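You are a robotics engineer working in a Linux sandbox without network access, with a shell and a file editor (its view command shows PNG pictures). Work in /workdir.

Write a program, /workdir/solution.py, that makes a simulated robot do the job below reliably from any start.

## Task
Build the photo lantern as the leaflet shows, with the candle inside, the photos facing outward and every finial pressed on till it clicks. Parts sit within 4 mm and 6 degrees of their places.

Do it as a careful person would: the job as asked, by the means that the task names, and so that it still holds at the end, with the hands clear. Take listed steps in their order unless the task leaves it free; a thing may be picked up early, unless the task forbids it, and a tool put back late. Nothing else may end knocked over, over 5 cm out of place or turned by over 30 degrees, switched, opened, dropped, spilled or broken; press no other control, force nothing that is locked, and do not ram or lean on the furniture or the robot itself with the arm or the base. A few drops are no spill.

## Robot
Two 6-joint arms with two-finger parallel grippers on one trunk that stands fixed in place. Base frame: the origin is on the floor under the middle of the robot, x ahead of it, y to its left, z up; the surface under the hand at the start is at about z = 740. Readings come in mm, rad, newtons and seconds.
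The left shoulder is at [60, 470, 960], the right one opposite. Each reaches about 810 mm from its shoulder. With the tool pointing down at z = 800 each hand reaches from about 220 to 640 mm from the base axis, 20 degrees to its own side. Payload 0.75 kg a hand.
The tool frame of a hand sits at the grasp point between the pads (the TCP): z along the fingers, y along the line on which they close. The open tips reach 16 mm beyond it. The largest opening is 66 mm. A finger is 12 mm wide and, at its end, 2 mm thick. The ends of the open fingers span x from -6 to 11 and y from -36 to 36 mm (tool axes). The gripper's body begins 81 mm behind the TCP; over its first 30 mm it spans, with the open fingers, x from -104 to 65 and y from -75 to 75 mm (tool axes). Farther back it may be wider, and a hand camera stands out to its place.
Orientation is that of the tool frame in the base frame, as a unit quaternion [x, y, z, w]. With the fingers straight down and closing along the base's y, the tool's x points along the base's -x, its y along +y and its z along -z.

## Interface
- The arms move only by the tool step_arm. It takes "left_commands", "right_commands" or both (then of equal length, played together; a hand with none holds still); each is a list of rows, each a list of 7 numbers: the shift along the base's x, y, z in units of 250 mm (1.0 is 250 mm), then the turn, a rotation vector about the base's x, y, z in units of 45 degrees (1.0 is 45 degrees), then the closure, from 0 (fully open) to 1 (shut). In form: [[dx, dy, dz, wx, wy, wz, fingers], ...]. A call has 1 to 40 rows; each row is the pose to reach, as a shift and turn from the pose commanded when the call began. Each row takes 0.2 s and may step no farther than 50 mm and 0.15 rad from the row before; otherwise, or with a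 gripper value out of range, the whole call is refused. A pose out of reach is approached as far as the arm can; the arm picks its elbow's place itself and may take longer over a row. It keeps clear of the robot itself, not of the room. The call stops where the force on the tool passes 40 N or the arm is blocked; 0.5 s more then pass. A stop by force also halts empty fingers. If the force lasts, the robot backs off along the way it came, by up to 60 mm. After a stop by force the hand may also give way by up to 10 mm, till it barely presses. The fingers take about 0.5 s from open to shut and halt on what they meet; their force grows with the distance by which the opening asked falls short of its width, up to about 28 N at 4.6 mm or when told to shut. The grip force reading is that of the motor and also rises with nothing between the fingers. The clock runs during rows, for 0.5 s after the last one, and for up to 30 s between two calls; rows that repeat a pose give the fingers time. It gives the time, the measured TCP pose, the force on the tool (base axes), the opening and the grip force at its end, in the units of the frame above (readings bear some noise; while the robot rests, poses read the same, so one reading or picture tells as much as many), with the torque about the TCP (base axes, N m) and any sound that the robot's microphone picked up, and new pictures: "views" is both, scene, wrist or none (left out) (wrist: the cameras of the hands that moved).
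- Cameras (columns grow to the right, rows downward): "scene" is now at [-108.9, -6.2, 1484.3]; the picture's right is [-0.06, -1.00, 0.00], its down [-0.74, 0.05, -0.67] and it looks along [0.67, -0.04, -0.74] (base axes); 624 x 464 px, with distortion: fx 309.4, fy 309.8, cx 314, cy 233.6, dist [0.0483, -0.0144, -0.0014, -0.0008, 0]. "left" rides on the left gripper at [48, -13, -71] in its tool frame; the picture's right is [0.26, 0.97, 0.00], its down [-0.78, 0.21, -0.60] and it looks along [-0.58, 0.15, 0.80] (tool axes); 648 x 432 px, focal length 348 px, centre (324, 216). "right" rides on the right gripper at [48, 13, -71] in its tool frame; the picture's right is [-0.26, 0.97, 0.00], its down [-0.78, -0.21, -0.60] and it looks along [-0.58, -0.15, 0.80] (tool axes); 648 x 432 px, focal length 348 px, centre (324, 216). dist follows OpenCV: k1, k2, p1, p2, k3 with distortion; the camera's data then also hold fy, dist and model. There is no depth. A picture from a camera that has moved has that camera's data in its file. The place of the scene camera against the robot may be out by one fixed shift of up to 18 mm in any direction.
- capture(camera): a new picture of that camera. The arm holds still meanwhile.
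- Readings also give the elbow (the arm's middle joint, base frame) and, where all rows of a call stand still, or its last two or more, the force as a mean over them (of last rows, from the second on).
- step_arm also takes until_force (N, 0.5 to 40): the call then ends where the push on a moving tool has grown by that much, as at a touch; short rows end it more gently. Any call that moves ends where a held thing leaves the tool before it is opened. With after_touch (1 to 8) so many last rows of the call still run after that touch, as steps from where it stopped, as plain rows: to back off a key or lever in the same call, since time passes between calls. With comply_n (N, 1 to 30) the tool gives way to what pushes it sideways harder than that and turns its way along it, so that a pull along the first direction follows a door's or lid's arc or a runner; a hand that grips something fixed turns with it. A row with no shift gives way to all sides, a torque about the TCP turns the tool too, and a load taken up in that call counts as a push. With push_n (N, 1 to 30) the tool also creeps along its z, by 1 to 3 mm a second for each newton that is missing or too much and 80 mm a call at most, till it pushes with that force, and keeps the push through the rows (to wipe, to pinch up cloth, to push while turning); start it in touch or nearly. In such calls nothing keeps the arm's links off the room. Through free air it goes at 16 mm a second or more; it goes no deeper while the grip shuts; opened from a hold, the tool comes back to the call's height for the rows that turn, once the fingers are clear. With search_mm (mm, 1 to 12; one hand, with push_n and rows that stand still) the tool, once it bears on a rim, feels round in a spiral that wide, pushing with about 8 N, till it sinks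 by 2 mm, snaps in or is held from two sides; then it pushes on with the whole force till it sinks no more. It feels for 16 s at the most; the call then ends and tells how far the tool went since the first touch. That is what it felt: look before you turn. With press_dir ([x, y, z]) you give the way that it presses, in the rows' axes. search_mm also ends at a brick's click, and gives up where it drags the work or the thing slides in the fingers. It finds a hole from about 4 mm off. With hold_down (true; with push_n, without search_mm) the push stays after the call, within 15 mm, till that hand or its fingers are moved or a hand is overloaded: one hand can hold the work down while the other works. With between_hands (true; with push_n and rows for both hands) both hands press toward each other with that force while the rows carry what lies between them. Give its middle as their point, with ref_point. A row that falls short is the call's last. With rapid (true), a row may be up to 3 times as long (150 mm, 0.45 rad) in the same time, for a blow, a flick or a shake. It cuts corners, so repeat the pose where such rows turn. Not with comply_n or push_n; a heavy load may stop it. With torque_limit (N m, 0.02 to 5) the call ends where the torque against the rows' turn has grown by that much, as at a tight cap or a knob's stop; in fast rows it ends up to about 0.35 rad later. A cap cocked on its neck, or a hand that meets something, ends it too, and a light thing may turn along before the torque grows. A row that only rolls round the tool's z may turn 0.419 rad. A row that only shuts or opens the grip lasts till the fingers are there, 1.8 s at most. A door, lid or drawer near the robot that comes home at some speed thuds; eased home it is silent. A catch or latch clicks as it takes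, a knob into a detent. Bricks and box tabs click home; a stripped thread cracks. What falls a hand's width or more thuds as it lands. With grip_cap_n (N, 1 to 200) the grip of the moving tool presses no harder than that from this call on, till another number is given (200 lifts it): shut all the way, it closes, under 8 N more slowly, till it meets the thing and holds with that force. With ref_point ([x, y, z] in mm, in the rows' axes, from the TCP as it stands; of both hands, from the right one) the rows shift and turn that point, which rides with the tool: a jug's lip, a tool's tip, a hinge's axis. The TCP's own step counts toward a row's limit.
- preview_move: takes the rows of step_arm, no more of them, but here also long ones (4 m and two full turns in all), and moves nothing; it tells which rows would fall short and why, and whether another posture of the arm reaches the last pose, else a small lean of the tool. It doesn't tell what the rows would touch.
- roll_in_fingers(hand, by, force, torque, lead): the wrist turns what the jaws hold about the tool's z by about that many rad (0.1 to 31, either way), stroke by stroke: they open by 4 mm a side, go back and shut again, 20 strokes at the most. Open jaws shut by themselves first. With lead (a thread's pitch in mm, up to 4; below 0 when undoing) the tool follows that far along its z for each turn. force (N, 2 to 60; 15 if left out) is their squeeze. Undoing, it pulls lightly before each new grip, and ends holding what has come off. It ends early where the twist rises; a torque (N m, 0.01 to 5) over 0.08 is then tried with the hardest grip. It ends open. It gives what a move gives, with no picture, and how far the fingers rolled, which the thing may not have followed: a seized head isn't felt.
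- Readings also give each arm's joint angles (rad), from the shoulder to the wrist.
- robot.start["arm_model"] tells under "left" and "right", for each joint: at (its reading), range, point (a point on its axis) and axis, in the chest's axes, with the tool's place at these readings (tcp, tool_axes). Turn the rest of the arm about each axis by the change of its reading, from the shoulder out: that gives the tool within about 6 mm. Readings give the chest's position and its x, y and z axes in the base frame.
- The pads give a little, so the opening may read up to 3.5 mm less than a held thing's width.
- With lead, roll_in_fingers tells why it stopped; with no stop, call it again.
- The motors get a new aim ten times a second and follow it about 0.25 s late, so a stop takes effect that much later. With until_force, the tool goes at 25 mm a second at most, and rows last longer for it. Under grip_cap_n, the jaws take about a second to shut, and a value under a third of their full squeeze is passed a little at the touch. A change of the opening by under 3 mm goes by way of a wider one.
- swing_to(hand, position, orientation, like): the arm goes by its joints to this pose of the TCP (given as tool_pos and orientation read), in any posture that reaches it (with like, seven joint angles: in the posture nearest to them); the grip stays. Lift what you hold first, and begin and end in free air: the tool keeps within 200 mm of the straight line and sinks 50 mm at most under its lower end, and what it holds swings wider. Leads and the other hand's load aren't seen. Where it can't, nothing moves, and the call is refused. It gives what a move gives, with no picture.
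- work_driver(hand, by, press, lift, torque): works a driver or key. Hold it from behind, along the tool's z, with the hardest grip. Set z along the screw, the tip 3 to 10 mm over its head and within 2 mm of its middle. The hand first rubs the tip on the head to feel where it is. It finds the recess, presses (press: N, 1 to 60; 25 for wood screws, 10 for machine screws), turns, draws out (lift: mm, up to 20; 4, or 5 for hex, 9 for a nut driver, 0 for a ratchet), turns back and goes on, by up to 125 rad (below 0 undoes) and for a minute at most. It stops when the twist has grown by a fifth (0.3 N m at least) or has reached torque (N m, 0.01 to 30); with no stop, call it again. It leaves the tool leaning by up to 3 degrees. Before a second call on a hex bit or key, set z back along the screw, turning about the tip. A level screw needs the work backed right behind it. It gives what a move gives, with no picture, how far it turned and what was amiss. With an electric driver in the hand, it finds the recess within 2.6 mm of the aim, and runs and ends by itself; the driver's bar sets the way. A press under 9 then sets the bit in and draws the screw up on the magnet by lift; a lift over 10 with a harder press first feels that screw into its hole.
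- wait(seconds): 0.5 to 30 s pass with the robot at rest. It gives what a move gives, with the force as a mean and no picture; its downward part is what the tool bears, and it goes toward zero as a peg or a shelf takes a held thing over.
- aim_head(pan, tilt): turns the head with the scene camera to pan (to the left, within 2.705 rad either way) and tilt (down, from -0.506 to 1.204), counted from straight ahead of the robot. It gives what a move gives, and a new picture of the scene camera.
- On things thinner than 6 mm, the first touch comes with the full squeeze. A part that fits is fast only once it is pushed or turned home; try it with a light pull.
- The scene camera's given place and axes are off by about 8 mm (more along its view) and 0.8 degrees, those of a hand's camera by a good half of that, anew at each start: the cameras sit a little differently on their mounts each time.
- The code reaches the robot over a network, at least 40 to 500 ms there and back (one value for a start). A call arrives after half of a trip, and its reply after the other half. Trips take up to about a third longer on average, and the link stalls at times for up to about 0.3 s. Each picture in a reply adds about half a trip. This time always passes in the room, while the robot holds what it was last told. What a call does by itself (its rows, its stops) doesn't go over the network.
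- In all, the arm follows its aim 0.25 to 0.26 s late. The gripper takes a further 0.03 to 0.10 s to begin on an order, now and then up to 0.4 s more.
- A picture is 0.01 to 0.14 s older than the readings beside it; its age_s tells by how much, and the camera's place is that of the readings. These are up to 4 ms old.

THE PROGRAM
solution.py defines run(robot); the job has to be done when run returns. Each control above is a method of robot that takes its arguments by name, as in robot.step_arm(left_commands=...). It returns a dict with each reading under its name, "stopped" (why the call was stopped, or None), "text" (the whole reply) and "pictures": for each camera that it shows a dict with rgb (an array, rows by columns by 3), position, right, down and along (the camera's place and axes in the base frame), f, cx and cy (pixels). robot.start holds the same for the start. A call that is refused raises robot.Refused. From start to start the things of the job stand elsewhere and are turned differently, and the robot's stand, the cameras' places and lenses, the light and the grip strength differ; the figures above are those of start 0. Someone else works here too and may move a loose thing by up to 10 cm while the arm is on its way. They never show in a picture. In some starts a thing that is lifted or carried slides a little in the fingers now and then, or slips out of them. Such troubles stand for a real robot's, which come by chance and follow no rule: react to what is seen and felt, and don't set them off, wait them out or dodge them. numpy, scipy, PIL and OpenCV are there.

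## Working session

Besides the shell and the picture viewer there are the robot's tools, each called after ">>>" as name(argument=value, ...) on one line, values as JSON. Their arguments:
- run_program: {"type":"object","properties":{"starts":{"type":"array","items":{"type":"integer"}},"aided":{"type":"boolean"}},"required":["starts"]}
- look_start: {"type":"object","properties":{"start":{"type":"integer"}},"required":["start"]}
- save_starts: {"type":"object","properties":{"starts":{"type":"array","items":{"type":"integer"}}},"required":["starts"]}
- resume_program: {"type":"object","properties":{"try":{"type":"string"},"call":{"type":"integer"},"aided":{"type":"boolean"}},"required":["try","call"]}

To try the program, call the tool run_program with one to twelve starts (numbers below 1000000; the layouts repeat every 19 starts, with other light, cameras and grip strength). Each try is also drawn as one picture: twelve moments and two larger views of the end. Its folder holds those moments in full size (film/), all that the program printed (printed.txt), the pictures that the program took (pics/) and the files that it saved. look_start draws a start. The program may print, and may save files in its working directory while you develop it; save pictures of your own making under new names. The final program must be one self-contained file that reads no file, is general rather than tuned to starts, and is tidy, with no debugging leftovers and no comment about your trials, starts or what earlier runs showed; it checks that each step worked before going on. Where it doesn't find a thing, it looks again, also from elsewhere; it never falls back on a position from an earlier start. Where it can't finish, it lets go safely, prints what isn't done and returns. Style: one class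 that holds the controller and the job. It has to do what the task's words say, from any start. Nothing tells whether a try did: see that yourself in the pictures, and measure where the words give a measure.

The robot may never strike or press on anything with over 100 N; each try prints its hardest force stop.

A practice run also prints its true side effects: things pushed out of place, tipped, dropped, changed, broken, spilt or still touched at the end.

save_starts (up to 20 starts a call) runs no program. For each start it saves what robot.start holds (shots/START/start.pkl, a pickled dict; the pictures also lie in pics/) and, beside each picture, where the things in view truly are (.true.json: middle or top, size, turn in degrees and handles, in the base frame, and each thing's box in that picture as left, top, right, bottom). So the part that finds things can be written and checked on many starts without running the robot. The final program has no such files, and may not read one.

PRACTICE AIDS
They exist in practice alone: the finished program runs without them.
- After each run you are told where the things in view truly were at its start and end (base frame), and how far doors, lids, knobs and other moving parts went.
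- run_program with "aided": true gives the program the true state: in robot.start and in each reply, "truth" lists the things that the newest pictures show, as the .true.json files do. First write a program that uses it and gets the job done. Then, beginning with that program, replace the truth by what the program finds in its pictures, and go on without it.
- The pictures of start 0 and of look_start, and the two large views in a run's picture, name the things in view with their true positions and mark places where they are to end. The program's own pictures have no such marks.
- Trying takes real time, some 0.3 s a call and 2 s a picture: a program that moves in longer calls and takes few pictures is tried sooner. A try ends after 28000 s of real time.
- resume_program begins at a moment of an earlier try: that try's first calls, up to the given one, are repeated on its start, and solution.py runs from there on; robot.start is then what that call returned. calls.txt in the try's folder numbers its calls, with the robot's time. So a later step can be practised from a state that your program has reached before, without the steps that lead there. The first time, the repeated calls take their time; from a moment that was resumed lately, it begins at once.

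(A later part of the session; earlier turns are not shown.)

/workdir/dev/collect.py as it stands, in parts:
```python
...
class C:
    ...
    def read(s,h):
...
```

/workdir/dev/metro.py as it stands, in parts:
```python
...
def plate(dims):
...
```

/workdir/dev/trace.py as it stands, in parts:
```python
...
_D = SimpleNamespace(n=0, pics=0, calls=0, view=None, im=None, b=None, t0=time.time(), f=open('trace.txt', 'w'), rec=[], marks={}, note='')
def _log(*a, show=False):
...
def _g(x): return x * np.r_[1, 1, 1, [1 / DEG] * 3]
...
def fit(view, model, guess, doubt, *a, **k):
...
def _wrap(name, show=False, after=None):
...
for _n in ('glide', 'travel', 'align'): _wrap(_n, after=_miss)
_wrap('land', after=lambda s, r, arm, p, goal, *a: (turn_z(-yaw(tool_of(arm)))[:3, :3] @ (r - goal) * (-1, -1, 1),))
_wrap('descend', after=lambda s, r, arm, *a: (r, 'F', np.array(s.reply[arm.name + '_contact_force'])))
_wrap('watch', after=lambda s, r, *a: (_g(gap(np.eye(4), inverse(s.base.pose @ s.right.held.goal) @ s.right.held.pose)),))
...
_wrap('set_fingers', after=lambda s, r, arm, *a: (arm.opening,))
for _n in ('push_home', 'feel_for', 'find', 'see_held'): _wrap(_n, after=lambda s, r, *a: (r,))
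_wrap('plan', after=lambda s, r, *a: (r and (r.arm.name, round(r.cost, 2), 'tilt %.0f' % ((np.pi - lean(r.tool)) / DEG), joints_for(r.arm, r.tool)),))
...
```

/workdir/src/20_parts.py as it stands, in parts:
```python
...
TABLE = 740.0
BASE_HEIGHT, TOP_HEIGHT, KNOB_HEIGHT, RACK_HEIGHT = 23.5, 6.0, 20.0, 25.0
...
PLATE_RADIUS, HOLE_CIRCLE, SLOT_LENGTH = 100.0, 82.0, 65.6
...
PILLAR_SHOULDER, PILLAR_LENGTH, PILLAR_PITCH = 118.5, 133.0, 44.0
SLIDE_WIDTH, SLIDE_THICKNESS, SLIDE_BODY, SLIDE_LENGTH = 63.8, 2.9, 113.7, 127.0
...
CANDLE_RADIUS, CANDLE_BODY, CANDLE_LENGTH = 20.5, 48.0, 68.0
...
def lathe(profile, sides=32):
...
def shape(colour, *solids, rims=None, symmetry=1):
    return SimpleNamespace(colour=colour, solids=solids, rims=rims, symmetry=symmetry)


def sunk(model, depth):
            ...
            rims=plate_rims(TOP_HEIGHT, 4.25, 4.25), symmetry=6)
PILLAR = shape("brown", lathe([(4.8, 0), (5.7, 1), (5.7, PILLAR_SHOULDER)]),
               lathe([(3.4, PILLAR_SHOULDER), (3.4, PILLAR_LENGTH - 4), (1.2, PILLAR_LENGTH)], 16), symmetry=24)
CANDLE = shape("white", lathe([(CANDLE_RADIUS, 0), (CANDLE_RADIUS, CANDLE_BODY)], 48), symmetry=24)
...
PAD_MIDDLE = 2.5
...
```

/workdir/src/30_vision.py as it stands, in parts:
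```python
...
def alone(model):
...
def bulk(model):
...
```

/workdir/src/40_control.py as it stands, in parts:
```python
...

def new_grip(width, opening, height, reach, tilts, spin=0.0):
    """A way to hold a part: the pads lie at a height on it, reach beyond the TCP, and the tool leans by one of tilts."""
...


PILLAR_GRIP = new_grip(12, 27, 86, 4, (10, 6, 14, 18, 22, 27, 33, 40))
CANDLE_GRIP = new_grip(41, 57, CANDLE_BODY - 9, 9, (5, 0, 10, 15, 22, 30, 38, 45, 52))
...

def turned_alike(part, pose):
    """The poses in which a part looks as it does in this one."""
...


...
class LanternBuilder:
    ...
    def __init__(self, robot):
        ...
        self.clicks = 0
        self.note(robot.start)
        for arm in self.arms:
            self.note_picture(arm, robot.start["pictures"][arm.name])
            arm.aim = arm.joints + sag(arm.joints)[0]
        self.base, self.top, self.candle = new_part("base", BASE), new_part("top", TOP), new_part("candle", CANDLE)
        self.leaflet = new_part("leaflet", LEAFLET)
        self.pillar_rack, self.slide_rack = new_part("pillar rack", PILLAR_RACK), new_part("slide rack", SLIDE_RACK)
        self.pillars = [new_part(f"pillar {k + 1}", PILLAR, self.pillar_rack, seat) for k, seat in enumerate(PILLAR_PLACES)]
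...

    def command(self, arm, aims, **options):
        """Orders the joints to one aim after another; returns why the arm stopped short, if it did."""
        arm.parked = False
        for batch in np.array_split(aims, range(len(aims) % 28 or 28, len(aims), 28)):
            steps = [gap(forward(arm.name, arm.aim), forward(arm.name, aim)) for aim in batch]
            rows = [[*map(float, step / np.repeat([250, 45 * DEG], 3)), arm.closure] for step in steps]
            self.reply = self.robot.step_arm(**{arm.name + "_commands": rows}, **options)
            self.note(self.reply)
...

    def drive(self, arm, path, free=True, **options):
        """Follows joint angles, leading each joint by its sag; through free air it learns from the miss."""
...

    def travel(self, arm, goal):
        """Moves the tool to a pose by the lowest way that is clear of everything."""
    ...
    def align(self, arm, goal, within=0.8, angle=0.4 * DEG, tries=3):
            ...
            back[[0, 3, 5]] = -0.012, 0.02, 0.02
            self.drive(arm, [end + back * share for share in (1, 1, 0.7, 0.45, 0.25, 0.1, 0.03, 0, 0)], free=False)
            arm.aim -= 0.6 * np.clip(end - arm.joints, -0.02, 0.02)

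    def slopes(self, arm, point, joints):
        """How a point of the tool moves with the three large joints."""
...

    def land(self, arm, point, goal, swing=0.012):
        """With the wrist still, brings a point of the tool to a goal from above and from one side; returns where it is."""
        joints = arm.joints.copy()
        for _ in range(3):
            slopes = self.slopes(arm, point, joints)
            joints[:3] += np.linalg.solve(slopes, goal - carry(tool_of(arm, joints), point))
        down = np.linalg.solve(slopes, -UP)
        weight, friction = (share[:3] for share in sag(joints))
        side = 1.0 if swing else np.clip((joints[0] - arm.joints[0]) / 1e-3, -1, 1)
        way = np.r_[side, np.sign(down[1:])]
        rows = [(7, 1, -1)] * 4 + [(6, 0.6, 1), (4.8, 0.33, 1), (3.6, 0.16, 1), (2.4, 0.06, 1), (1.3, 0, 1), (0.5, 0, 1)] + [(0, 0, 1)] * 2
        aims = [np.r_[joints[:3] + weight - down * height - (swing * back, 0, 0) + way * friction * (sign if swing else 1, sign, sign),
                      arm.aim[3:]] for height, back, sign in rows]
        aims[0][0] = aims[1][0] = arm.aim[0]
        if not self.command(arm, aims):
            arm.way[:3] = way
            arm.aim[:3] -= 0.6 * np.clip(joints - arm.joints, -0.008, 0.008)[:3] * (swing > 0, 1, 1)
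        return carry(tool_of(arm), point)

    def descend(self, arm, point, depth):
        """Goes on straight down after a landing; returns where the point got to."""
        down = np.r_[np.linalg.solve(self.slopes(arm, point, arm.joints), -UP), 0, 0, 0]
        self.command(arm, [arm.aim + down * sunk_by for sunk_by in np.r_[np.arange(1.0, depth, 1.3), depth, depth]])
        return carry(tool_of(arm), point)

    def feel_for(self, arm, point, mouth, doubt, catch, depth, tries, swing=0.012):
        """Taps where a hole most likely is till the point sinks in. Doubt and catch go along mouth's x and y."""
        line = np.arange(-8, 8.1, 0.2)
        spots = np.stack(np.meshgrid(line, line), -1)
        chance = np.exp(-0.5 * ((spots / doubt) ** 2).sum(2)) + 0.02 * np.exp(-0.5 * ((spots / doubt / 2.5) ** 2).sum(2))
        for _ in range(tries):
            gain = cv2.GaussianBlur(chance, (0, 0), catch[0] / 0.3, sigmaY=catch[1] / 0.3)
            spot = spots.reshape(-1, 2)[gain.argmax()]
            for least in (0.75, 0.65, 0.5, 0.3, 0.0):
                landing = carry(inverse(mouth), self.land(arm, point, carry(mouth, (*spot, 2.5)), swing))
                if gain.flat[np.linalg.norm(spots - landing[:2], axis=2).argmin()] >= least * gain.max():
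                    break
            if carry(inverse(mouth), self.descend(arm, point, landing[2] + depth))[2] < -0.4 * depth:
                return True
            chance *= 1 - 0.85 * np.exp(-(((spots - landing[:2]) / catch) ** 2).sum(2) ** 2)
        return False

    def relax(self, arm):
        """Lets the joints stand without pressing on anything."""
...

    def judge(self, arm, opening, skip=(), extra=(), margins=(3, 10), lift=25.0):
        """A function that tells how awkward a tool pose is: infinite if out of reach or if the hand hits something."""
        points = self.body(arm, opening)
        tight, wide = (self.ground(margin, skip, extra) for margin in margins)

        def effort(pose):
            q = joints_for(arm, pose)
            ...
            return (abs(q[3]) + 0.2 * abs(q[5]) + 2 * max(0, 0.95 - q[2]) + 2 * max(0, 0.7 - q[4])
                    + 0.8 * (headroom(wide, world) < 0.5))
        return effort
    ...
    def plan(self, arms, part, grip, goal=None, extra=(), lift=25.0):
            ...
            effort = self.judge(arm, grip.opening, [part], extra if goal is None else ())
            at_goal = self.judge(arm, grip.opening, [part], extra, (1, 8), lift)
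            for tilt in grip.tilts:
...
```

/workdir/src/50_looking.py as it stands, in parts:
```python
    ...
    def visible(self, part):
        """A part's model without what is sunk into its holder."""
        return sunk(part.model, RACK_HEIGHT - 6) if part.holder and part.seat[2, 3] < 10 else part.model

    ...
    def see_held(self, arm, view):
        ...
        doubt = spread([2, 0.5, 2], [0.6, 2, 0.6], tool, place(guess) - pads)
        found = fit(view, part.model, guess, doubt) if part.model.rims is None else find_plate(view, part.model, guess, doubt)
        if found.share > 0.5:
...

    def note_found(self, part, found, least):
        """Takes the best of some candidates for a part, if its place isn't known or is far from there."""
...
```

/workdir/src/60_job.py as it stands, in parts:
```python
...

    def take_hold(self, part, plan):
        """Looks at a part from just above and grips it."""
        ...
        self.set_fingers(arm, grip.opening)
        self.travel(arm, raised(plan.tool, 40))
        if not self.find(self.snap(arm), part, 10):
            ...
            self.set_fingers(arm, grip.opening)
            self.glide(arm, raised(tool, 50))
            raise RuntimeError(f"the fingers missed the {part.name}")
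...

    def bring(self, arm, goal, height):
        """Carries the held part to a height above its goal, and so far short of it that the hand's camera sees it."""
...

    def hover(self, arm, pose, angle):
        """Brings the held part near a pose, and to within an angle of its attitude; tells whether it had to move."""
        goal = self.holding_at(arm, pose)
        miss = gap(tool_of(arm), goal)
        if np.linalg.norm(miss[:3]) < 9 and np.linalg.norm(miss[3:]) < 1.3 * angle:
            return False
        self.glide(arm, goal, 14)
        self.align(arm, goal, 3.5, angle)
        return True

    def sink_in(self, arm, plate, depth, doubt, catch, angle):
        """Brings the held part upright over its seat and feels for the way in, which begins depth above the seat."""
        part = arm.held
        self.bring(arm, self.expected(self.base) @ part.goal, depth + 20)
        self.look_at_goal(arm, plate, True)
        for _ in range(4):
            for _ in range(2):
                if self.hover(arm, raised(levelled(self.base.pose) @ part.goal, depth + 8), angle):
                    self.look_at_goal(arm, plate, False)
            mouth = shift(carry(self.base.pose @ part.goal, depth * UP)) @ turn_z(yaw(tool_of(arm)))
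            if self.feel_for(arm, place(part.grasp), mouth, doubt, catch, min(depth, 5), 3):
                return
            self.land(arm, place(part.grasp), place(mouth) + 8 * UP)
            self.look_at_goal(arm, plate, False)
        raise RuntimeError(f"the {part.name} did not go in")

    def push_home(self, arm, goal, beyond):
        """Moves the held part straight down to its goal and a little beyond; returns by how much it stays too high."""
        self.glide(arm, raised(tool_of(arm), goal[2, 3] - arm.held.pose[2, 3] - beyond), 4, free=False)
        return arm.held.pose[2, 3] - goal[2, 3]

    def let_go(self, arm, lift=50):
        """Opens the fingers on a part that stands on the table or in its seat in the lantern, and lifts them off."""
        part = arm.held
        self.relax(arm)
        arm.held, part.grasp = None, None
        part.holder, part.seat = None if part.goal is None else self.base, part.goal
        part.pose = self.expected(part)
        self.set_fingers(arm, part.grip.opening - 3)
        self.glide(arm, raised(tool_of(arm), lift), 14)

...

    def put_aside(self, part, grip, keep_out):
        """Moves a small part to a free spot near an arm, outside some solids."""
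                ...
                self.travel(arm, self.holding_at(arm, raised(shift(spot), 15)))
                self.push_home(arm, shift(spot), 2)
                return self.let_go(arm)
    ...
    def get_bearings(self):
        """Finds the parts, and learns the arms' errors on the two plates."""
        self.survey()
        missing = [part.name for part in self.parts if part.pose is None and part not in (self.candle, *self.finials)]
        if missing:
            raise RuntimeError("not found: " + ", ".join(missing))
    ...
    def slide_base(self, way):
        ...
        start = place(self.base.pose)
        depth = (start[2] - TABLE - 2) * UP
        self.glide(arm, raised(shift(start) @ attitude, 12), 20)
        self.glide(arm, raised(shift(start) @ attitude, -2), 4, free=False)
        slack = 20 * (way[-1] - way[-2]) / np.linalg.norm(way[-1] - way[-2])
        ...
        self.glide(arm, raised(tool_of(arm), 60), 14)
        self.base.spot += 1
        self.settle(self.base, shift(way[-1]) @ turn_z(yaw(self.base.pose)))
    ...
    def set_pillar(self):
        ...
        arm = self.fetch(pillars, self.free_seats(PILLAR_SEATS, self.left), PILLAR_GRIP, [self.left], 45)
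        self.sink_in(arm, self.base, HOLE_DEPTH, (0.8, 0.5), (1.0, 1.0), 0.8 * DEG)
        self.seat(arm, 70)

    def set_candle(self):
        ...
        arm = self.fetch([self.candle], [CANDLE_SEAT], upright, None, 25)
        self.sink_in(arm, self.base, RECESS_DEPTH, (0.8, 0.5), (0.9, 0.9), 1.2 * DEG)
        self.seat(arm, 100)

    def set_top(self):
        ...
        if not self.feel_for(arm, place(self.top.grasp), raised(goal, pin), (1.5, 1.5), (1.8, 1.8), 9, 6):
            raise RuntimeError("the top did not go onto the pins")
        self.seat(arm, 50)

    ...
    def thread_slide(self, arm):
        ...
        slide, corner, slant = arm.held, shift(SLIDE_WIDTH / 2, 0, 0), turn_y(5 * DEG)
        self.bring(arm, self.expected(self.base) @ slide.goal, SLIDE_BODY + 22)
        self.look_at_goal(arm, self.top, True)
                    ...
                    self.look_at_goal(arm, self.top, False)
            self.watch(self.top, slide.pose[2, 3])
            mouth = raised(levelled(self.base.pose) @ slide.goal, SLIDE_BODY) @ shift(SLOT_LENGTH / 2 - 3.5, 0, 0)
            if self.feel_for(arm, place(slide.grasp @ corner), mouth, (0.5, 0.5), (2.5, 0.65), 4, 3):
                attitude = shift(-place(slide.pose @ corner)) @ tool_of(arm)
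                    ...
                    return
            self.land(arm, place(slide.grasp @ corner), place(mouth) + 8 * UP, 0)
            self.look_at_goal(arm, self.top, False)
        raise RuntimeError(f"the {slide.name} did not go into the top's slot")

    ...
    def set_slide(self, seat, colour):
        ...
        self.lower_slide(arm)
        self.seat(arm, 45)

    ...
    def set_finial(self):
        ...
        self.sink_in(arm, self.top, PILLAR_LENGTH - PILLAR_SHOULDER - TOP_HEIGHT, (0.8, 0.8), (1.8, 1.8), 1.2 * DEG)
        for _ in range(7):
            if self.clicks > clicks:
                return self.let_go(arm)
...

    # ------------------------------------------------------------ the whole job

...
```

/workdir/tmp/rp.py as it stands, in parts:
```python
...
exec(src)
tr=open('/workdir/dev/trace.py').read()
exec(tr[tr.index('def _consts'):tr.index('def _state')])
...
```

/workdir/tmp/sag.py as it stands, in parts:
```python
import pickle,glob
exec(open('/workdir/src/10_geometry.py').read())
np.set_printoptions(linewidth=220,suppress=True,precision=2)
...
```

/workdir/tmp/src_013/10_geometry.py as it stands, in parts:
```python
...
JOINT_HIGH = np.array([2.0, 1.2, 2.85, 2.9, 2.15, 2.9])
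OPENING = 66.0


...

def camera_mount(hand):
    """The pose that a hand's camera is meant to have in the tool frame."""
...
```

View /workdir/tmp/a.png

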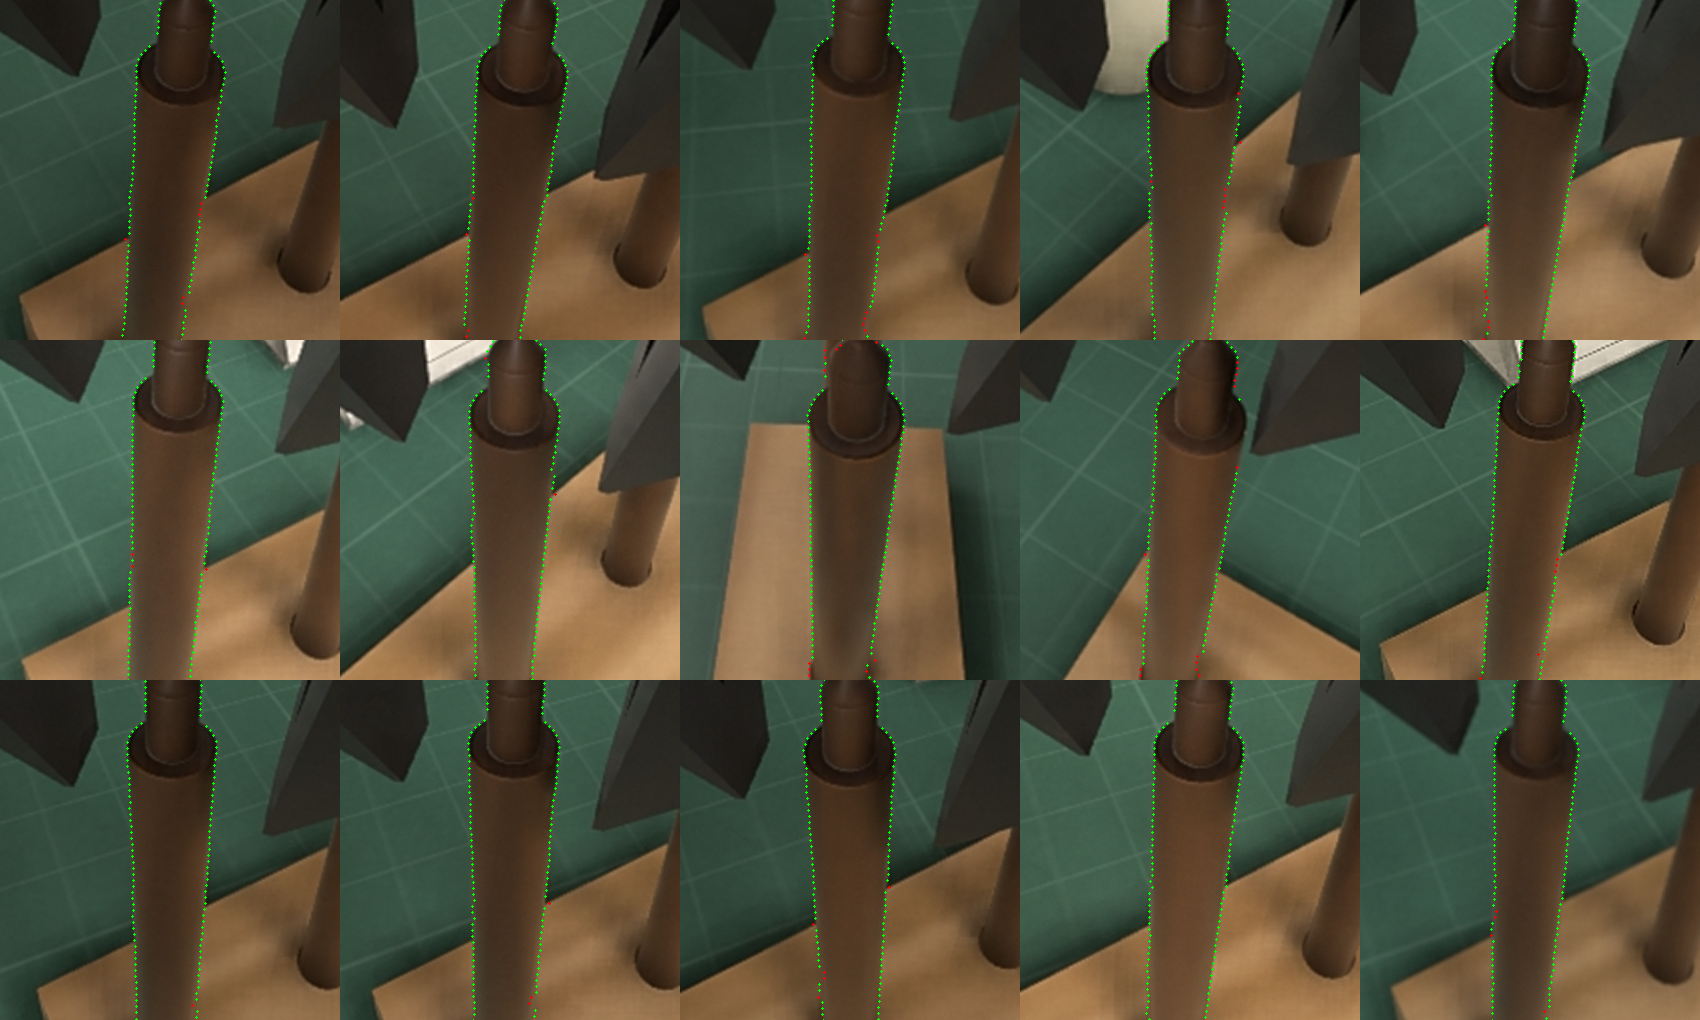

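```bash
cd /workdir && cp -r src tmp/src_014
python3 - <<'E'
def sub(p,a,b,cnt=1):
    s=open(p).read(); assert a in s,(p,a); open(p,'w').write(s.replace(a,b) if cnt==0 else s.replace(a,b,cnt))
def cut(p,a,b,new):
    s=open(p).read(); i=s.index(a); j=s.index(b,i); open(p,'w').write(s[:i]+new+s[j:])
g='src/10_geometry.py'
sub(g,"OPENING = 66.0\n","JOINT_STIFFNESS = np.array([75e3, 265e3, 227e3, 78e3, 37e3, 10.4e3])  # N mm / rad\nOPENING = 66.0\n")
sub(g,"def camera_mount",'''def slopes(hand, q, point):
    """How a point of the tool moves with each joint."""
    here = carry(forward(hand, q), point)
    return np.stack([carry(forward(hand, q + 1e-4 * axis), point) - here for axis in np.eye(6)], 1) / 1e-4


def strain(hand, q, point, force):
    """By how much each joint's order must lead it for a point of the tool to push with a force."""
    return force @ slopes(hand, q, point) / JOINT_STIFFNESS


def camera_mount''')
p='src/20_parts.py'
sub(p,"lathe([(4.8, 0), (5.7, 1), (5.7, PILLAR_SHOULDER)])","lathe([(4.95, 0), (5.9, 1), (5.9, PILLAR_SHOULDER)])")
sub(p,"lathe([(3.4, PILLAR_SHOULDER), (3.4, PILLAR_LENGTH - 4), (1.2, PILLAR_LENGTH)], 16)","lathe([(3.55, PILLAR_SHOULDER), (3.55, PILLAR_LENGTH - 4), (1.25, PILLAR_LENGTH)], 16)")
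sub(p,"    return SimpleNamespace(colour=colour, solids=solids, rims=rims, symmetry=symmetry)","    height = max(corners[:, 2].max() for corners in solids)\n    return SimpleNamespace(colour=colour, solids=solids, height=height, rims=rims, symmetry=symmetry)")
c='src/40_control.py'
cut(c,"def new_grip","def turned_alike",'''def new_grip(width, opening, height, reach, tilts, spin=0.0, drop=0.0):
    """A way to hold a part: the pads lie at a height on it, reach beyond the TCP, and the tool leans by one of tilts.

    For each degree beyond the first tilt they lie lower by drop, so that the hand's camera still sees the part's foot.
    """
    return SimpleNamespace(width=width, opening=opening, height=height, reach=reach, tilts=tilts, spin=spin, drop=drop)


PILLAR_GRIP = new_grip(12, 27, 80, 4, (10, 6, 14, 18, 22, 26, 30), drop=1.5)
CANDLE_GRIP = new_grip(41, 57, CANDLE_BODY - 9, 9, (5, 0, 10, 15, 22, 30, 38, 45, 52))
KNOB_GRIP = new_grip(38, 56, TOP_HEIGHT + 11, 9, (0, 5, 10, 15))
SLIDE_GRIP = new_grip(8, 22, SLIDE_LENGTH - 4, 10, (18, 14, 22, 26, 30, 34, 38, 42), np.pi)
FINIAL_GRIP = new_grip(18, 30, 10, 11, (20, 10, 0, 28, 35, 42))


def grasp_of(grip, tilt):
    """The pose of a held part in the tool frame."""
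    height = grip.height - grip.drop * max(0, tilt - grip.tilts[0])
    return inverse(pointing(height * UP, grip.spin, tilt * DEG) @ shift(-PAD_MIDDLE, 0, -grip.reach))


''')
sub(c,'''        arm.parked = False
        for batch''','''        arm.parked = False
        first = gap(forward(arm.name, arm.aim), forward(arm.name, aims[0]))
        count = int(max(np.linalg.norm(first[:3]) / 40, np.linalg.norm(first[3:]) / 0.12))
        aims = [arm.aim + (aims[0] - arm.aim) * (k + 1) / (count + 1) for k in range(count)] + list(aims)
        for batch''')
cut(c,"    def drive","    def travel",'''    def drive(self, arm, path, force=None):
        """Follows joint angles, leading each joint by its sag. With a force, the fingertips push so hard on the way.

        Without one, the way is through free air, and the arm learns from its miss.
        """
        aims, start, last = [], arm.joints, arm.joints
        for joints in path:
            arm.way = np.clip(arm.way + (joints - last) / 1e-3, -1, 1)
            weight, friction = sag(joints)
            aims.append(joints + weight + arm.way * friction + (0 if force is None else strain(arm.name, joints, 12 * UP, force)))
            last = joints
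        trouble = self.command(arm, aims)
        if force is None:
            if trouble:
                raise RuntimeError(f"the {arm.name} arm was stopped on its way ({trouble})")
            arm.aim -= 0.6 * (np.abs(last - start) > 0.015) * np.clip(last - arm.joints, -0.02, 0.02)

    def glide(self, arm, goal, pace=25.0, force=None):
        """Moves the tool in a straight line, by about pace a row."""
        self.drive(arm, paced(arm, straight(arm, tool_of(arm), goal, pace)), force)

''')
sub(c,"def command(self, arm, aims, **options):","def command(self, arm, aims):")
sub(c,', **options)\n            self.note',')\n            self.note')
sub(c,"0.03, 0, 0)], free=False)","0.03, 0, 0)], GENTLY)")
sub(c,"PILLAR_GRIP = ","GENTLY = np.zeros(3)\nPILLAR_GRIP = ")
cut(c,"    def slopes","    def relax",'''    def land(self, arm, point, goal, swing=0.012):
        """With the wrist still, brings a point of the tool to a goal from above and from one side; returns where it is."""
        joints = arm.joints.copy()
        for _ in range(3):
            moves = np.linalg.inv(slopes(arm.name, joints + arm.errors[:6], point)[:, :3])
            joints[:3] += moves @ (goal - carry(tool_of(arm, joints), point))
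        down = moves @ -UP
        weight, friction = (share[:3] for share in sag(joints))
        side = 1.0 if swing else np.clip((joints[0] - arm.joints[0]) / 1e-3, -1, 1)
        way = np.r_[side, np.sign(down[1:])]
        rows = [(7, 1, -1)] * 4 + [(6, 0.6, 1), (4.8, 0.33, 1), (3.6, 0.16, 1), (2.4, 0.06, 1), (1.3, 0, 1), (0.5, 0, 1)] + [(0, 0, 1)] * 2
        aims = [np.r_[joints[:3] + weight - down * height - (swing * back, 0, 0) + way * friction * (sign if swing else 1, sign, sign),
                      arm.aim[3:]] for height, back, sign in rows]
        aims[0][0] = aims[1][0] = arm.aim[0]
        if not self.command(arm, aims):
            arm.way[:3] = way
            arm.aim[:3] -= 0.35 * np.clip(joints - arm.joints, -0.008, 0.008)[:3] * (swing > 0, 1, 1)
        return carry(tool_of(arm), point)

    def descend(self, arm, point, depth):
        """Goes on straight down after a landing, with the waist at rest; returns where the point got to."""
        down = np.r_[np.linalg.solve(slopes(arm.name, arm.joints + arm.errors[:6], point)[:, :3], -UP), 0, 0, 0]
        start = arm.aim - np.eye(6)[0] * arm.way * sag(arm.joints)[1]
        arm.way[0] = 0
        self.command(arm, [start + down * sunk_by for sunk_by in np.r_[np.arange(1.0, depth, 1.3), depth, depth]])
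        return carry(tool_of(arm), point)

    def feel_for(self, arm, point, mouth, doubt, catch, depth, tries, swing=0.012):
        """Taps where a hole most likely is till the point sinks in. Doubt and catch go along mouth's x and y."""
        line = np.arange(-8, 8.1, 0.2)
        spots = np.stack(np.meshgrid(line, line), -1)
        chance = np.exp(-0.5 * ((spots / doubt) ** 2).sum(2)) + 0.02 * np.exp(-0.5 * ((spots / doubt / 2.5) ** 2).sum(2))
        for _ in range(tries):
            gain = cv2.GaussianBlur(chance, (0, 0), catch[0] / 0.3, sigmaY=catch[1] / 0.3)
            spot = spots.reshape(-1, 2)[gain.argmax()]
            for least in (0.7, 0.6, 0.45, 0.3, 0.0):
                landing = carry(inverse(mouth), self.land(arm, point, carry(mouth, (*spot, 2.5)), swing))
                if gain.flat[np.linalg.norm(spots - landing[:2], axis=2).argmin()] >= least * gain.max():
                    break
            height = carry(inverse(mouth), self.descend(arm, point, landing[2] + depth))[2]
            if -0.5 * depth <= height < -0.15 * depth:
                height = carry(inverse(mouth), self.descend(arm, point, depth))[2]
            if height < -0.5 * depth:
                return True
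            chance *= 1 - 0.85 * np.exp(-(((spots - landing[:2]) / catch) ** 2).sum(2) ** 2)
        return False

''')
sub(c,"def judge(self, arm, opening, skip=(), extra=(), margins=(3, 10), lift=25.0):","def judge(self, arm, opening, skip=(), extra=(), margins=(3, 10), lift=25.0, care=0.0):")
sub(c,'''hits something."""
        points = self.body(arm, opening)''','''hits something.

        Care counts against a stretched arm, whose moves are less exact.
        """
        points = self.body(arm, opening)''')
sub(c,"                    + 0.8 * (headroom(wide, world) < 0.5))","                    + care * max(0, 1.2 - q[2]) + 0.8 * (headroom(wide, world) < 0.5))")
sub(c,"extra, (1, 8), lift)","extra, (1, 8), lift, 4.0)")
j='src/60_job.py'
sub(j,", free=False)",", GENTLY)",0)
sub(j,"self.travel(arm, raised(plan.tool, 40))","self.travel(arm, raised(plan.tool, self.above(part, plan.grasp)))")
sub(j,"self.glide(arm, raised(tool, 50))","self.glide(arm, raised(tool, self.above(part, plan.grasp)))")
sub(j,"    def take_hold",'''    def above(self, part, grasp):
        """By how much a hand must rise from a grasp to be clear of the part."""
        return max(40.0, part.model.height - carry(inverse(grasp), 16 * UP)[2] + 8)

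    def take_hold''')
cut(j,"    def bring(self","    def hover",'''    def bring(self, arm, goal, height, plate):
        """Carries the held part to where the hand's camera sees its goal, and its foot against a plain ground."""
        part, tool = arm.held, self.holding_at(arm, raised(goal, height))
        ahead, eye = -level(yaw(tool)), place(tool @ MOUNTS[arm.name]) - place(tool @ part.grasp)
        short = np.clip((eye[2] + 20) * np.tan(np.pi - lean(tool) + 14 * DEG) + eye @ ahead, 20, 130)
        effort, ground = self.judge(arm, part.grip.width, lift=0), self.ground(8)
        edges, options = carry(plate.pose, plate.model.rims[:, 0]), []
        for back, side, up in product((0, 12, 24, -12), (0, 12, -12, 24, -24), (0, 25, 60, 110)):
            pose = shift(-ahead * (short + back) + np.cross(UP, ahead) * side + up * UP) @ tool
            foot = place(pose @ part.grasp)
            plain = np.linalg.norm(edges - (foot - eye * (foot[2] - edges[0, 2]) / eye[2]), axis=1).min()
            cost = effort(pose) + max(0, 14 - plain) / 4 + np.linalg.norm([back, side, up]) / 30
            options.append((cost if headroom(ground, carry(pose @ part.grasp, bulk(part.model))) > 8 else np.inf, pose))
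        cost, pose = min(options, key=lambda option: option[0])
        self.travel(arm, pose if cost < np.inf else tool)
        view = self.snap(arm)
        if not self.see_held(arm, view):
            raise RuntimeError(f"the {part.name} is not seen in the fingers")
        if not self.find(view, plate, 6) and not self.find(view, plate, 30):
            raise RuntimeError(f"the {plate.name} is not where it was")

''')
cut(j,"    def hover","    def put_aside",'''    def hover(self, arm, pose, angle):
        """Brings the held part near a pose, and to within an angle of its attitude."""
        goal = self.holding_at(arm, pose)
        rise = tool_of(arm)[2, 3] - goal[2, 3]
        if rise > 25:
            self.travel(arm, goal)
        else:
            self.glide(arm, goal, 14)
        self.align(arm, goal, 3.5, angle)

    def sink_in(self, arm, plate, depth, doubt, catch, angle, skid=0.0):
        """Brings the held part upright over its seat and feels for the way in, which begins depth above the seat.

        A tap makes the foot skid outward, so it is aimed that much short.
        """
        part = arm.held
        for widen in (1.0, 1.3, 1.7, 2.2):
            self.bring(arm, self.expected(self.base) @ part.goal, depth + 20, plate)
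            self.hover(arm, raised(levelled(self.base.pose) @ part.goal, depth + 8), angle)
            self.find(self.snap(arm), plate, 6)
            mouth = shift(carry(self.base.pose @ part.goal, depth * UP)) @ turn_z(yaw(tool_of(arm))) @ shift(skid, 0, 0)
            if self.feel_for(arm, place(part.grasp), mouth, widen * np.array(doubt), catch, min(depth, 5), 5):
                return
            self.glide(arm, raised(tool_of(arm), 15), 8, GENTLY)
        raise RuntimeError(f"the {part.name} did not go in")

    def push_home(self, arm, goal, force):
        """Moves the held part straight down to its goal and presses; returns by how much it stays too high."""
        end = raised(tool_of(arm), goal[2, 3] - arm.held.pose[2, 3] - 1.5)
        self.glide(arm, end, 3, GENTLY)
        if force:
            self.drive(arm, [joints_for(arm, end)] * 3, -force * UP)
        return arm.held.pose[2, 3] - goal[2, 3]

    def let_go(self, arm):
        """Opens the fingers on a part that stands on the table or in its seat in the lantern, and lifts them off."""
        part, lift = arm.held, self.above(arm.held, arm.held.grasp)
        self.relax(arm)
        arm.held, part.grasp = None, None
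        part.holder, part.seat = None if part.goal is None else self.base, part.goal
        part.pose = self.expected(part)
        self.set_fingers(arm, part.grip.opening - 3)
        self.glide(arm, raised(tool_of(arm), lift), 14)

    def excess(self, arm, part):
        """How much too high a part stands in its seat, as the hand's camera above it sees it; None if it isn't seen."""
        view = self.snap(arm)
        self.find(view, self.top if self.top.holder and part is not self.top else self.base, 6)
        guess, model, hidden = part.holder.pose @ part.seat, self.visible(part), self.blind(view, part)
        start = best_match(view, alone(model), poses_around(guess, 2, 2, lifts=np.arange(-2, 18.0)), hidden, 3)[0]
        found = fit(view, model, guess, spread([0.5, 0.5, 6], [0.7, 0.7, 0.5]), hidden, start)
        return found.pose[2, 3] - guess[2, 3] if found.share > 0.5 else None

    def seat(self, arm, force):
        """Pushes the held part home and lets go of it."""
        part = arm.held
        self.push_home(arm, self.base.pose @ part.goal, force)
        self.let_go(arm)
        self.excess(arm, part)

''')
sub(j,"self.push_home(arm, shift(spot), 2)","self.push_home(arm, shift(spot), 0)")
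cut(j,"        self.glide(arm, raised(shift(start) @ attitude, -2)","        self.base.spot += 1",'''        self.glide(arm, raised(shift(start) @ attitude, -1), 4, -1.5 * UP)
        for before, spot in zip((start, way[len(way) // 2]), (way[len(way) // 2], way[-1])):
            along = (spot - before) / np.linalg.norm(spot - before)
            self.glide(arm, shift(spot + depth + 9 * along) @ attitude, 8, 3.5 * along - 1.5 * UP)
        self.glide(arm, shift(way[-1] + 3 * UP) @ attitude, 10, GENTLY)
        self.glide(arm, raised(tool_of(arm), 60), 14)
''')
sub(j,"depth = (start[2] - TABLE - 2) * UP","depth = (start[2] - TABLE - 1) * UP")
sub(j,"""(0.8, 0.5), (1.0, 1.0), 0.8 * DEG)
        self.seat(arm, 70)""","""(0.7, 0.4), (1.2, 1.0), 0.8 * DEG, 0.6)
        self.seat(arm, 0)""")
sub(j,"""(0.8, 0.5), (0.9, 0.9), 1.2 * DEG)
        self.seat(arm, 100)""","""(0.7, 0.4), (1.0, 0.8), 1.0 * DEG, 0.4)
        self.seat(arm, 0)""")
sub(j,"""onto the pins")
        self.seat(arm, 50)""","""onto the pins")
        self.seat(arm, 5)""")
sub(j,"        self.seat(arm, 45)","        self.seat(arm, 0)")
cut(j,"        self.bring(arm, self.expected(self.base) @ slide.goal","            self.watch(self.top",'''        for _ in range(4):
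            self.bring(arm, self.expected(self.base) @ slide.goal, SLIDE_BODY + 22, self.top)
            mouth = raised(levelled(self.base.pose) @ slide.goal, SLIDE_BODY) @ shift(SLOT_LENGTH / 2 - 3.5, 0, 0)
            self.hover(arm, raised(mouth, 8) @ slant @ inverse(corner), 0.7 * DEG)
            self.find(self.snap(arm), self.top, 6)
''')
sub(j,"(2.5, 0.65), 4, 3):","(2.5, 0.65), 4, 5):")
sub(j,"""            self.land(arm, place(slide.grasp @ corner), place(mouth) + 8 * UP, 0)
            self.look_at_goal(arm, self.top, False)
""","""            self.glide(arm, raised(tool_of(arm), 20), 8, GENTLY)
""")
cut(j,"        for _ in range(7):\n            if self.clicks","    # ------------------------------------------------------------ the whole",'''        end = joints_for(arm, raised(tool_of(arm), (self.base.pose @ finial.goal)[2, 3] - finial.pose[2, 3]))
        for force in (0, 4, 8, 12, 16, 20, 25, 30):
            if self.clicks == clicks:
                self.drive(arm, [end] * 3, -force * UP)
        self.let_go(arm)
        self.excess(arm, finial)
        if self.clicks == clicks:
            print(f"the {finial.name} did not click")

''')
sub(j,'''        self.survey()
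        for part in self.parts:
            part.seen_by = None''','''        for arm in self.arms:
            if not arm.parked:
                self.relax(arm)
        self.survey()
        for part in self.parts:
            part.seen_by = None''')
sub(j,"        for _ in range(2):\n            if apart(place(self.base.pose), way[-1]) > 12:","        for _ in range(3):\n            if apart(place(self.base.pose), way[-1]) > 12:")
l='src/50_looking.py'
sub(l,"return sunk(part.model, RACK_HEIGHT - 6) if part.holder and part.seat[2, 3] < 10 else part.model","""if part in self.slides and part.holder is self.base:
            return shape(part.model.colour, part.model.solids[1])
        return sunk(part.model, RACK_HEIGHT - 6) if part.holder and part.seat[2, 3] < 10 else part.model""")
cut(l,"        found = fit(view, part.model, guess, doubt) if part.model.rims","    def note_found",'''        if part.model.rims is not None:
            found = find_plate(view, part.model, guess, doubt)
        elif (found := fit(view, part.model, guess, doubt)).share < 0.75:
            steps = product(np.arange(-6, 7, 2.0), np.arange(-10, 11, 2.5), np.arange(-12, 13, 1.5) * DEG)
            grip = shift(PAD_MIDDLE, 0, part.grip.reach)
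            slips = np.array([tool @ grip @ shift(x, 0, z) @ turn_y(angle) @ inverse(grip) @ part.grasp for x, z, angle in steps])
            start = best_match(view, alone(part.model), slips, None, 3)[0]
            found = max(found, fit(view, part.model, start, doubt), key=lambda found: found.share)
        if found.share > 0.5:
            part.pose, part.grasp = found.pose, inverse(tool) @ found.pose
        return found.share > 0.5

''')
t='dev/trace.py'
sub(t,"('push_home', 'feel_for', 'find', 'see_held')","('push_home', 'feel_for', 'find', 'see_held', 'excess')")
sub(t,"_wrap('descend', after=lambda s, r, arm, *a: (r, 'F', np.array(s.reply[arm.name + '_contact_force'])))","""_ff = LanternBuilder.feel_for
def _feel(self, arm, point, mouth, *a):
    _D.mouth = mouth; return _ff(self, arm, point, mouth, *a)
LanternBuilder.feel_for = _feel
_wrap('descend', after=lambda s, r, arm, *a: (carry(inverse(_D.mouth), r) * (-1, -1, 1), 'q3 %.2f' % arm.joints[2]))
_dr = LanternBuilder.drive
def _drive(self, arm, path, force=None):
    _dr(self, arm, path, force)
    if force is not None and force[2] < -2: _log('press', -force[2], _g(gap(tool_of(arm), tool_of(arm, path[-1]))), 'F', np.array(self.reply[arm.name + '_contact_force']))
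LanternBuilder.drive = _drive""")
sub(t,"lambda s, r, arm, p, goal, *a: (turn_z(-yaw(tool_of(arm)))[:3, :3] @ (r - goal) * (-1, -1, 1),))","lambda s, r, arm, p, goal, *a: (carry(inverse(_D.mouth), r) * (-1, -1, 1), 'miss', turn_z(-yaw(tool_of(arm)))[:3, :3] @ (r - goal) * (-1, -1, 1),))")
E
grep -n "free\b\|look_at_goal\|let_go(" src/*.py | grep -v "def \|\"\"\""; ./mk.sh trace; cat tmp/mock.py
```

```text
src/30_vision.py:117:        free = np.ones(count, bool)
src/30_vision.py:119:            free &= [cv2.pointPolygonTest(pixels[other][hulls[other]], tuple(map(float, p)), True) < -1.5 for p in at]
src/30_vision.py:120:        points.append((corners[near] + share[:, None] * (corners[far] - corners[near]))[free])
src/30_vision.py:121:        normals.append(normal[free])
src/40_control.py:111:        Without one, the way is through free air, and the arm learns from its miss.
src/60_job.py:142:        self.let_go(arm)
src/60_job.py:162:                return self.let_go(arm)
src/60_job.py:426:        self.let_go(arm)
1740 solution.py
import sys,pickle,os,copy
os.chdir('/tmp'); src=open('/workdir/solution.py').read(); exec(compile(src,'/workdir/solution.py','exec'))
class Mock:
    class Refused(Exception): pass
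    def __init__(s,n):
        s.start=pickle.load(open(f'/workdir/shots/{n}/start.pkl','rb')); s.o=dict(s.start); s.b=None; s.rows=0
        s.cmd={}
    def aim_head(s,**k): return dict(s.o)
    def capture(s,camera): return dict(s.start)
    def step_arm(s,**k):
        for arm in s.b.arms:
            rows=k.get(arm.name+'_commands')
            if not rows: continue
            rows=np.array(rows); st=np.diff(np.r_[np.zeros((1,6)),rows[:,:6]*np.repeat([250,45*DEG],3)],axis=0); s.rows+=len(rows)+2.5
            T0=forward(arm.name,arm.aim); P=[T0]+[nudged(T0,r[:6]*np.repeat([250,45*DEG],3)) for r in rows]
            g=np.array([gap(a,b) for a,b in zip(P,P[1:])])
            if np.linalg.norm(g[:,:3],axis=1).max()>50 or np.linalg.norm(g[:,3:],axis=1).max()>.15: print('ROW TOO LONG',_g(g[np.linalg.norm(g[:,:3],axis=1).argmax()]),[f.name for f in traceback.extract_stack()[-12:] if f.name!='g'])
            for T in P:
                a=backward(arm.name,T); w,f=sag(arm.joints); e=a-w-arm.joints; q=arm.joints+np.sign(e)*np.maximum(np.abs(e)-f,0)
                for _ in range(2): w,f=sag(q); e=a-w-arm.joints; q=arm.joints+np.sign(e)*np.maximum(np.abs(e)-f,0)
                arm.joints=q
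            if q[2]<.4 or q[4]<.15: print('LIMIT',q,[f.name for f in traceback.extract_stack()[-12:] if f.name!='g'])
            T=shift(-arm.skew)@forward(arm.name,q); s.o[arm.name+'_tool_pos']=place(T); s.o[arm.name+'_orientation']=Rotation.from_matrix(T[:3,:3]).as_quat()
            s.o[arm.name+'_opening']=max(66*(1-rows[-1,6]),s.w if rows[-1,6]==1 else 0)
        s.o['text']='click'; s.o['clock']=s.rows*.2
        return dict(s.o)
L=LanternBuilder
def snap(self,arm): return SimpleNamespace(hand=arm.name)
def find(self,view,part,span): self.settle(part,self.expected(part),view.hand); return True
def sight(self,arm,plate): self.sightings.append(SimpleNamespace(hand=arm.name,joints=arm.joints)); plate.seen_by=arm.name
_th=L.take_hold
def take_hold(self,part,plan): M.w=plan.grip.width; return _th(self,part,plan)
def search(self,part):
    if part.pose is None: print('SEARCH',part.name); self.settle(part,shift(place((self.pillar_rack if part is self.candle else self.slide_rack).pose)+(105,0 if part is self.candle else 60*int(part.name[-1])-330,0)))
_sv=L.survey
def survey(self):
    if self.mat is None:
        _sv(self); import json
        T=json.load(open(f'/workdir/shots/{n}/pics/000_scene.true.json'))['things']
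        if self.slide_rack.pose is None: self.settle(self.slide_rack,shift(*np.mean([t['centre'] for t in T if 'slide' in t['name']],0)[:2],740)@turn_z(-np.pi/2))
        o=(np.array([t['centre'] for t in T if 'base' in t['name']][0])-place(self.base.pose))*(1,1,0); self.mat+=o
        for p in self.parts:
            if p.pose is not None and not p.holder: self.settle(p,shift(o)@p.pose)
        _log('mat near edge',self.mat[:,0].min(),[round(inside(self.mat,(400,50)))])
L.snap,L.find,L.sight,L.take_hold,L.search,L.survey=snap,find,sight,take_hold,search,survey; L.see_held=lambda *a:True; L.watch=lambda *a:None
for n in map(int,sys.argv[1:]):
    M=Mock(n); _D.f=open(f'/workdir/tmp/mock{n}.txt','w'); _D.calls=0; t0=time.time(); b=M.b=_D.b=L(_R(M))
    try: b.build(); print(n,'ok',end=' ')
    except Exception: print(n,traceback.format_exc(limit=-2))
    print('calls',_D.calls,'sim %.0f s'%(M.rows*.2),'cpu %.0f'%(time.time()-t0),place(b.base.pose),[round(apart(shoulder(h),place(b.base.pose))) for h in SIDE],flush=True)
    if os.environ.get('WHY'):
        arm=b.right; seat=min(SLIDE_SEATS,key=lambda s:abs(wrap(yaw(b.base.pose@s)-np.pi-bearing('right',place(b.base.pose))-.12)))
        for part in [p for p in b.slides if p.holder is b.slide_rack]:
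            print(part.name,part.model.colour,place(part.pose))
            for tilt in sorted(SLIDE_GRIP.tilts):
                g=grasp_of(SLIDE_GRIP,tilt); out=[]
                for pose,m,l in ((b.expected(part),3,25),(b.expected(b.base)@seat,1,SLIDE_BODY+12))[:2 if part is b.slides[1] else 1]:
                    T=pose@inverse(g); q=joints_for(arm,T); out+=[q,reachable(arm,q),'q3up %.2f'%joints_for(arm,raised(T,l))[2],'room %.1f'%headroom(b.ground(m,[part]),carry(T,b.body(arm,22)))]
                print('  ',tilt,*out)
    if os.environ.get('WHYF'):
        for p in b.finials: print(p.name,place(p.pose),p.holder is not None)
        for arm in b.arms:
          for k,seat in enumerate(FINIAL_SEATS):
            pose=b.expected(b.base)@seat; ef=b.judge(arm,30,b.finials,(),(1,8),35)
            print(arm.name,k,'D %.0f'%apart(shoulder(arm.name),place(pose)),'dir %.0f'%(wrap(yaw(b.base.pose)+k*SIXTH-bearing(arm.name,place(pose)))/DEG),any(p.seat is seat for p in b.finials),np.array([b.easiest(ef,b.finials[0],pose,grasp_of(FINIAL_GRIP,t))[0] for t in sorted(FINIAL_GRIP.tilts)]))
```

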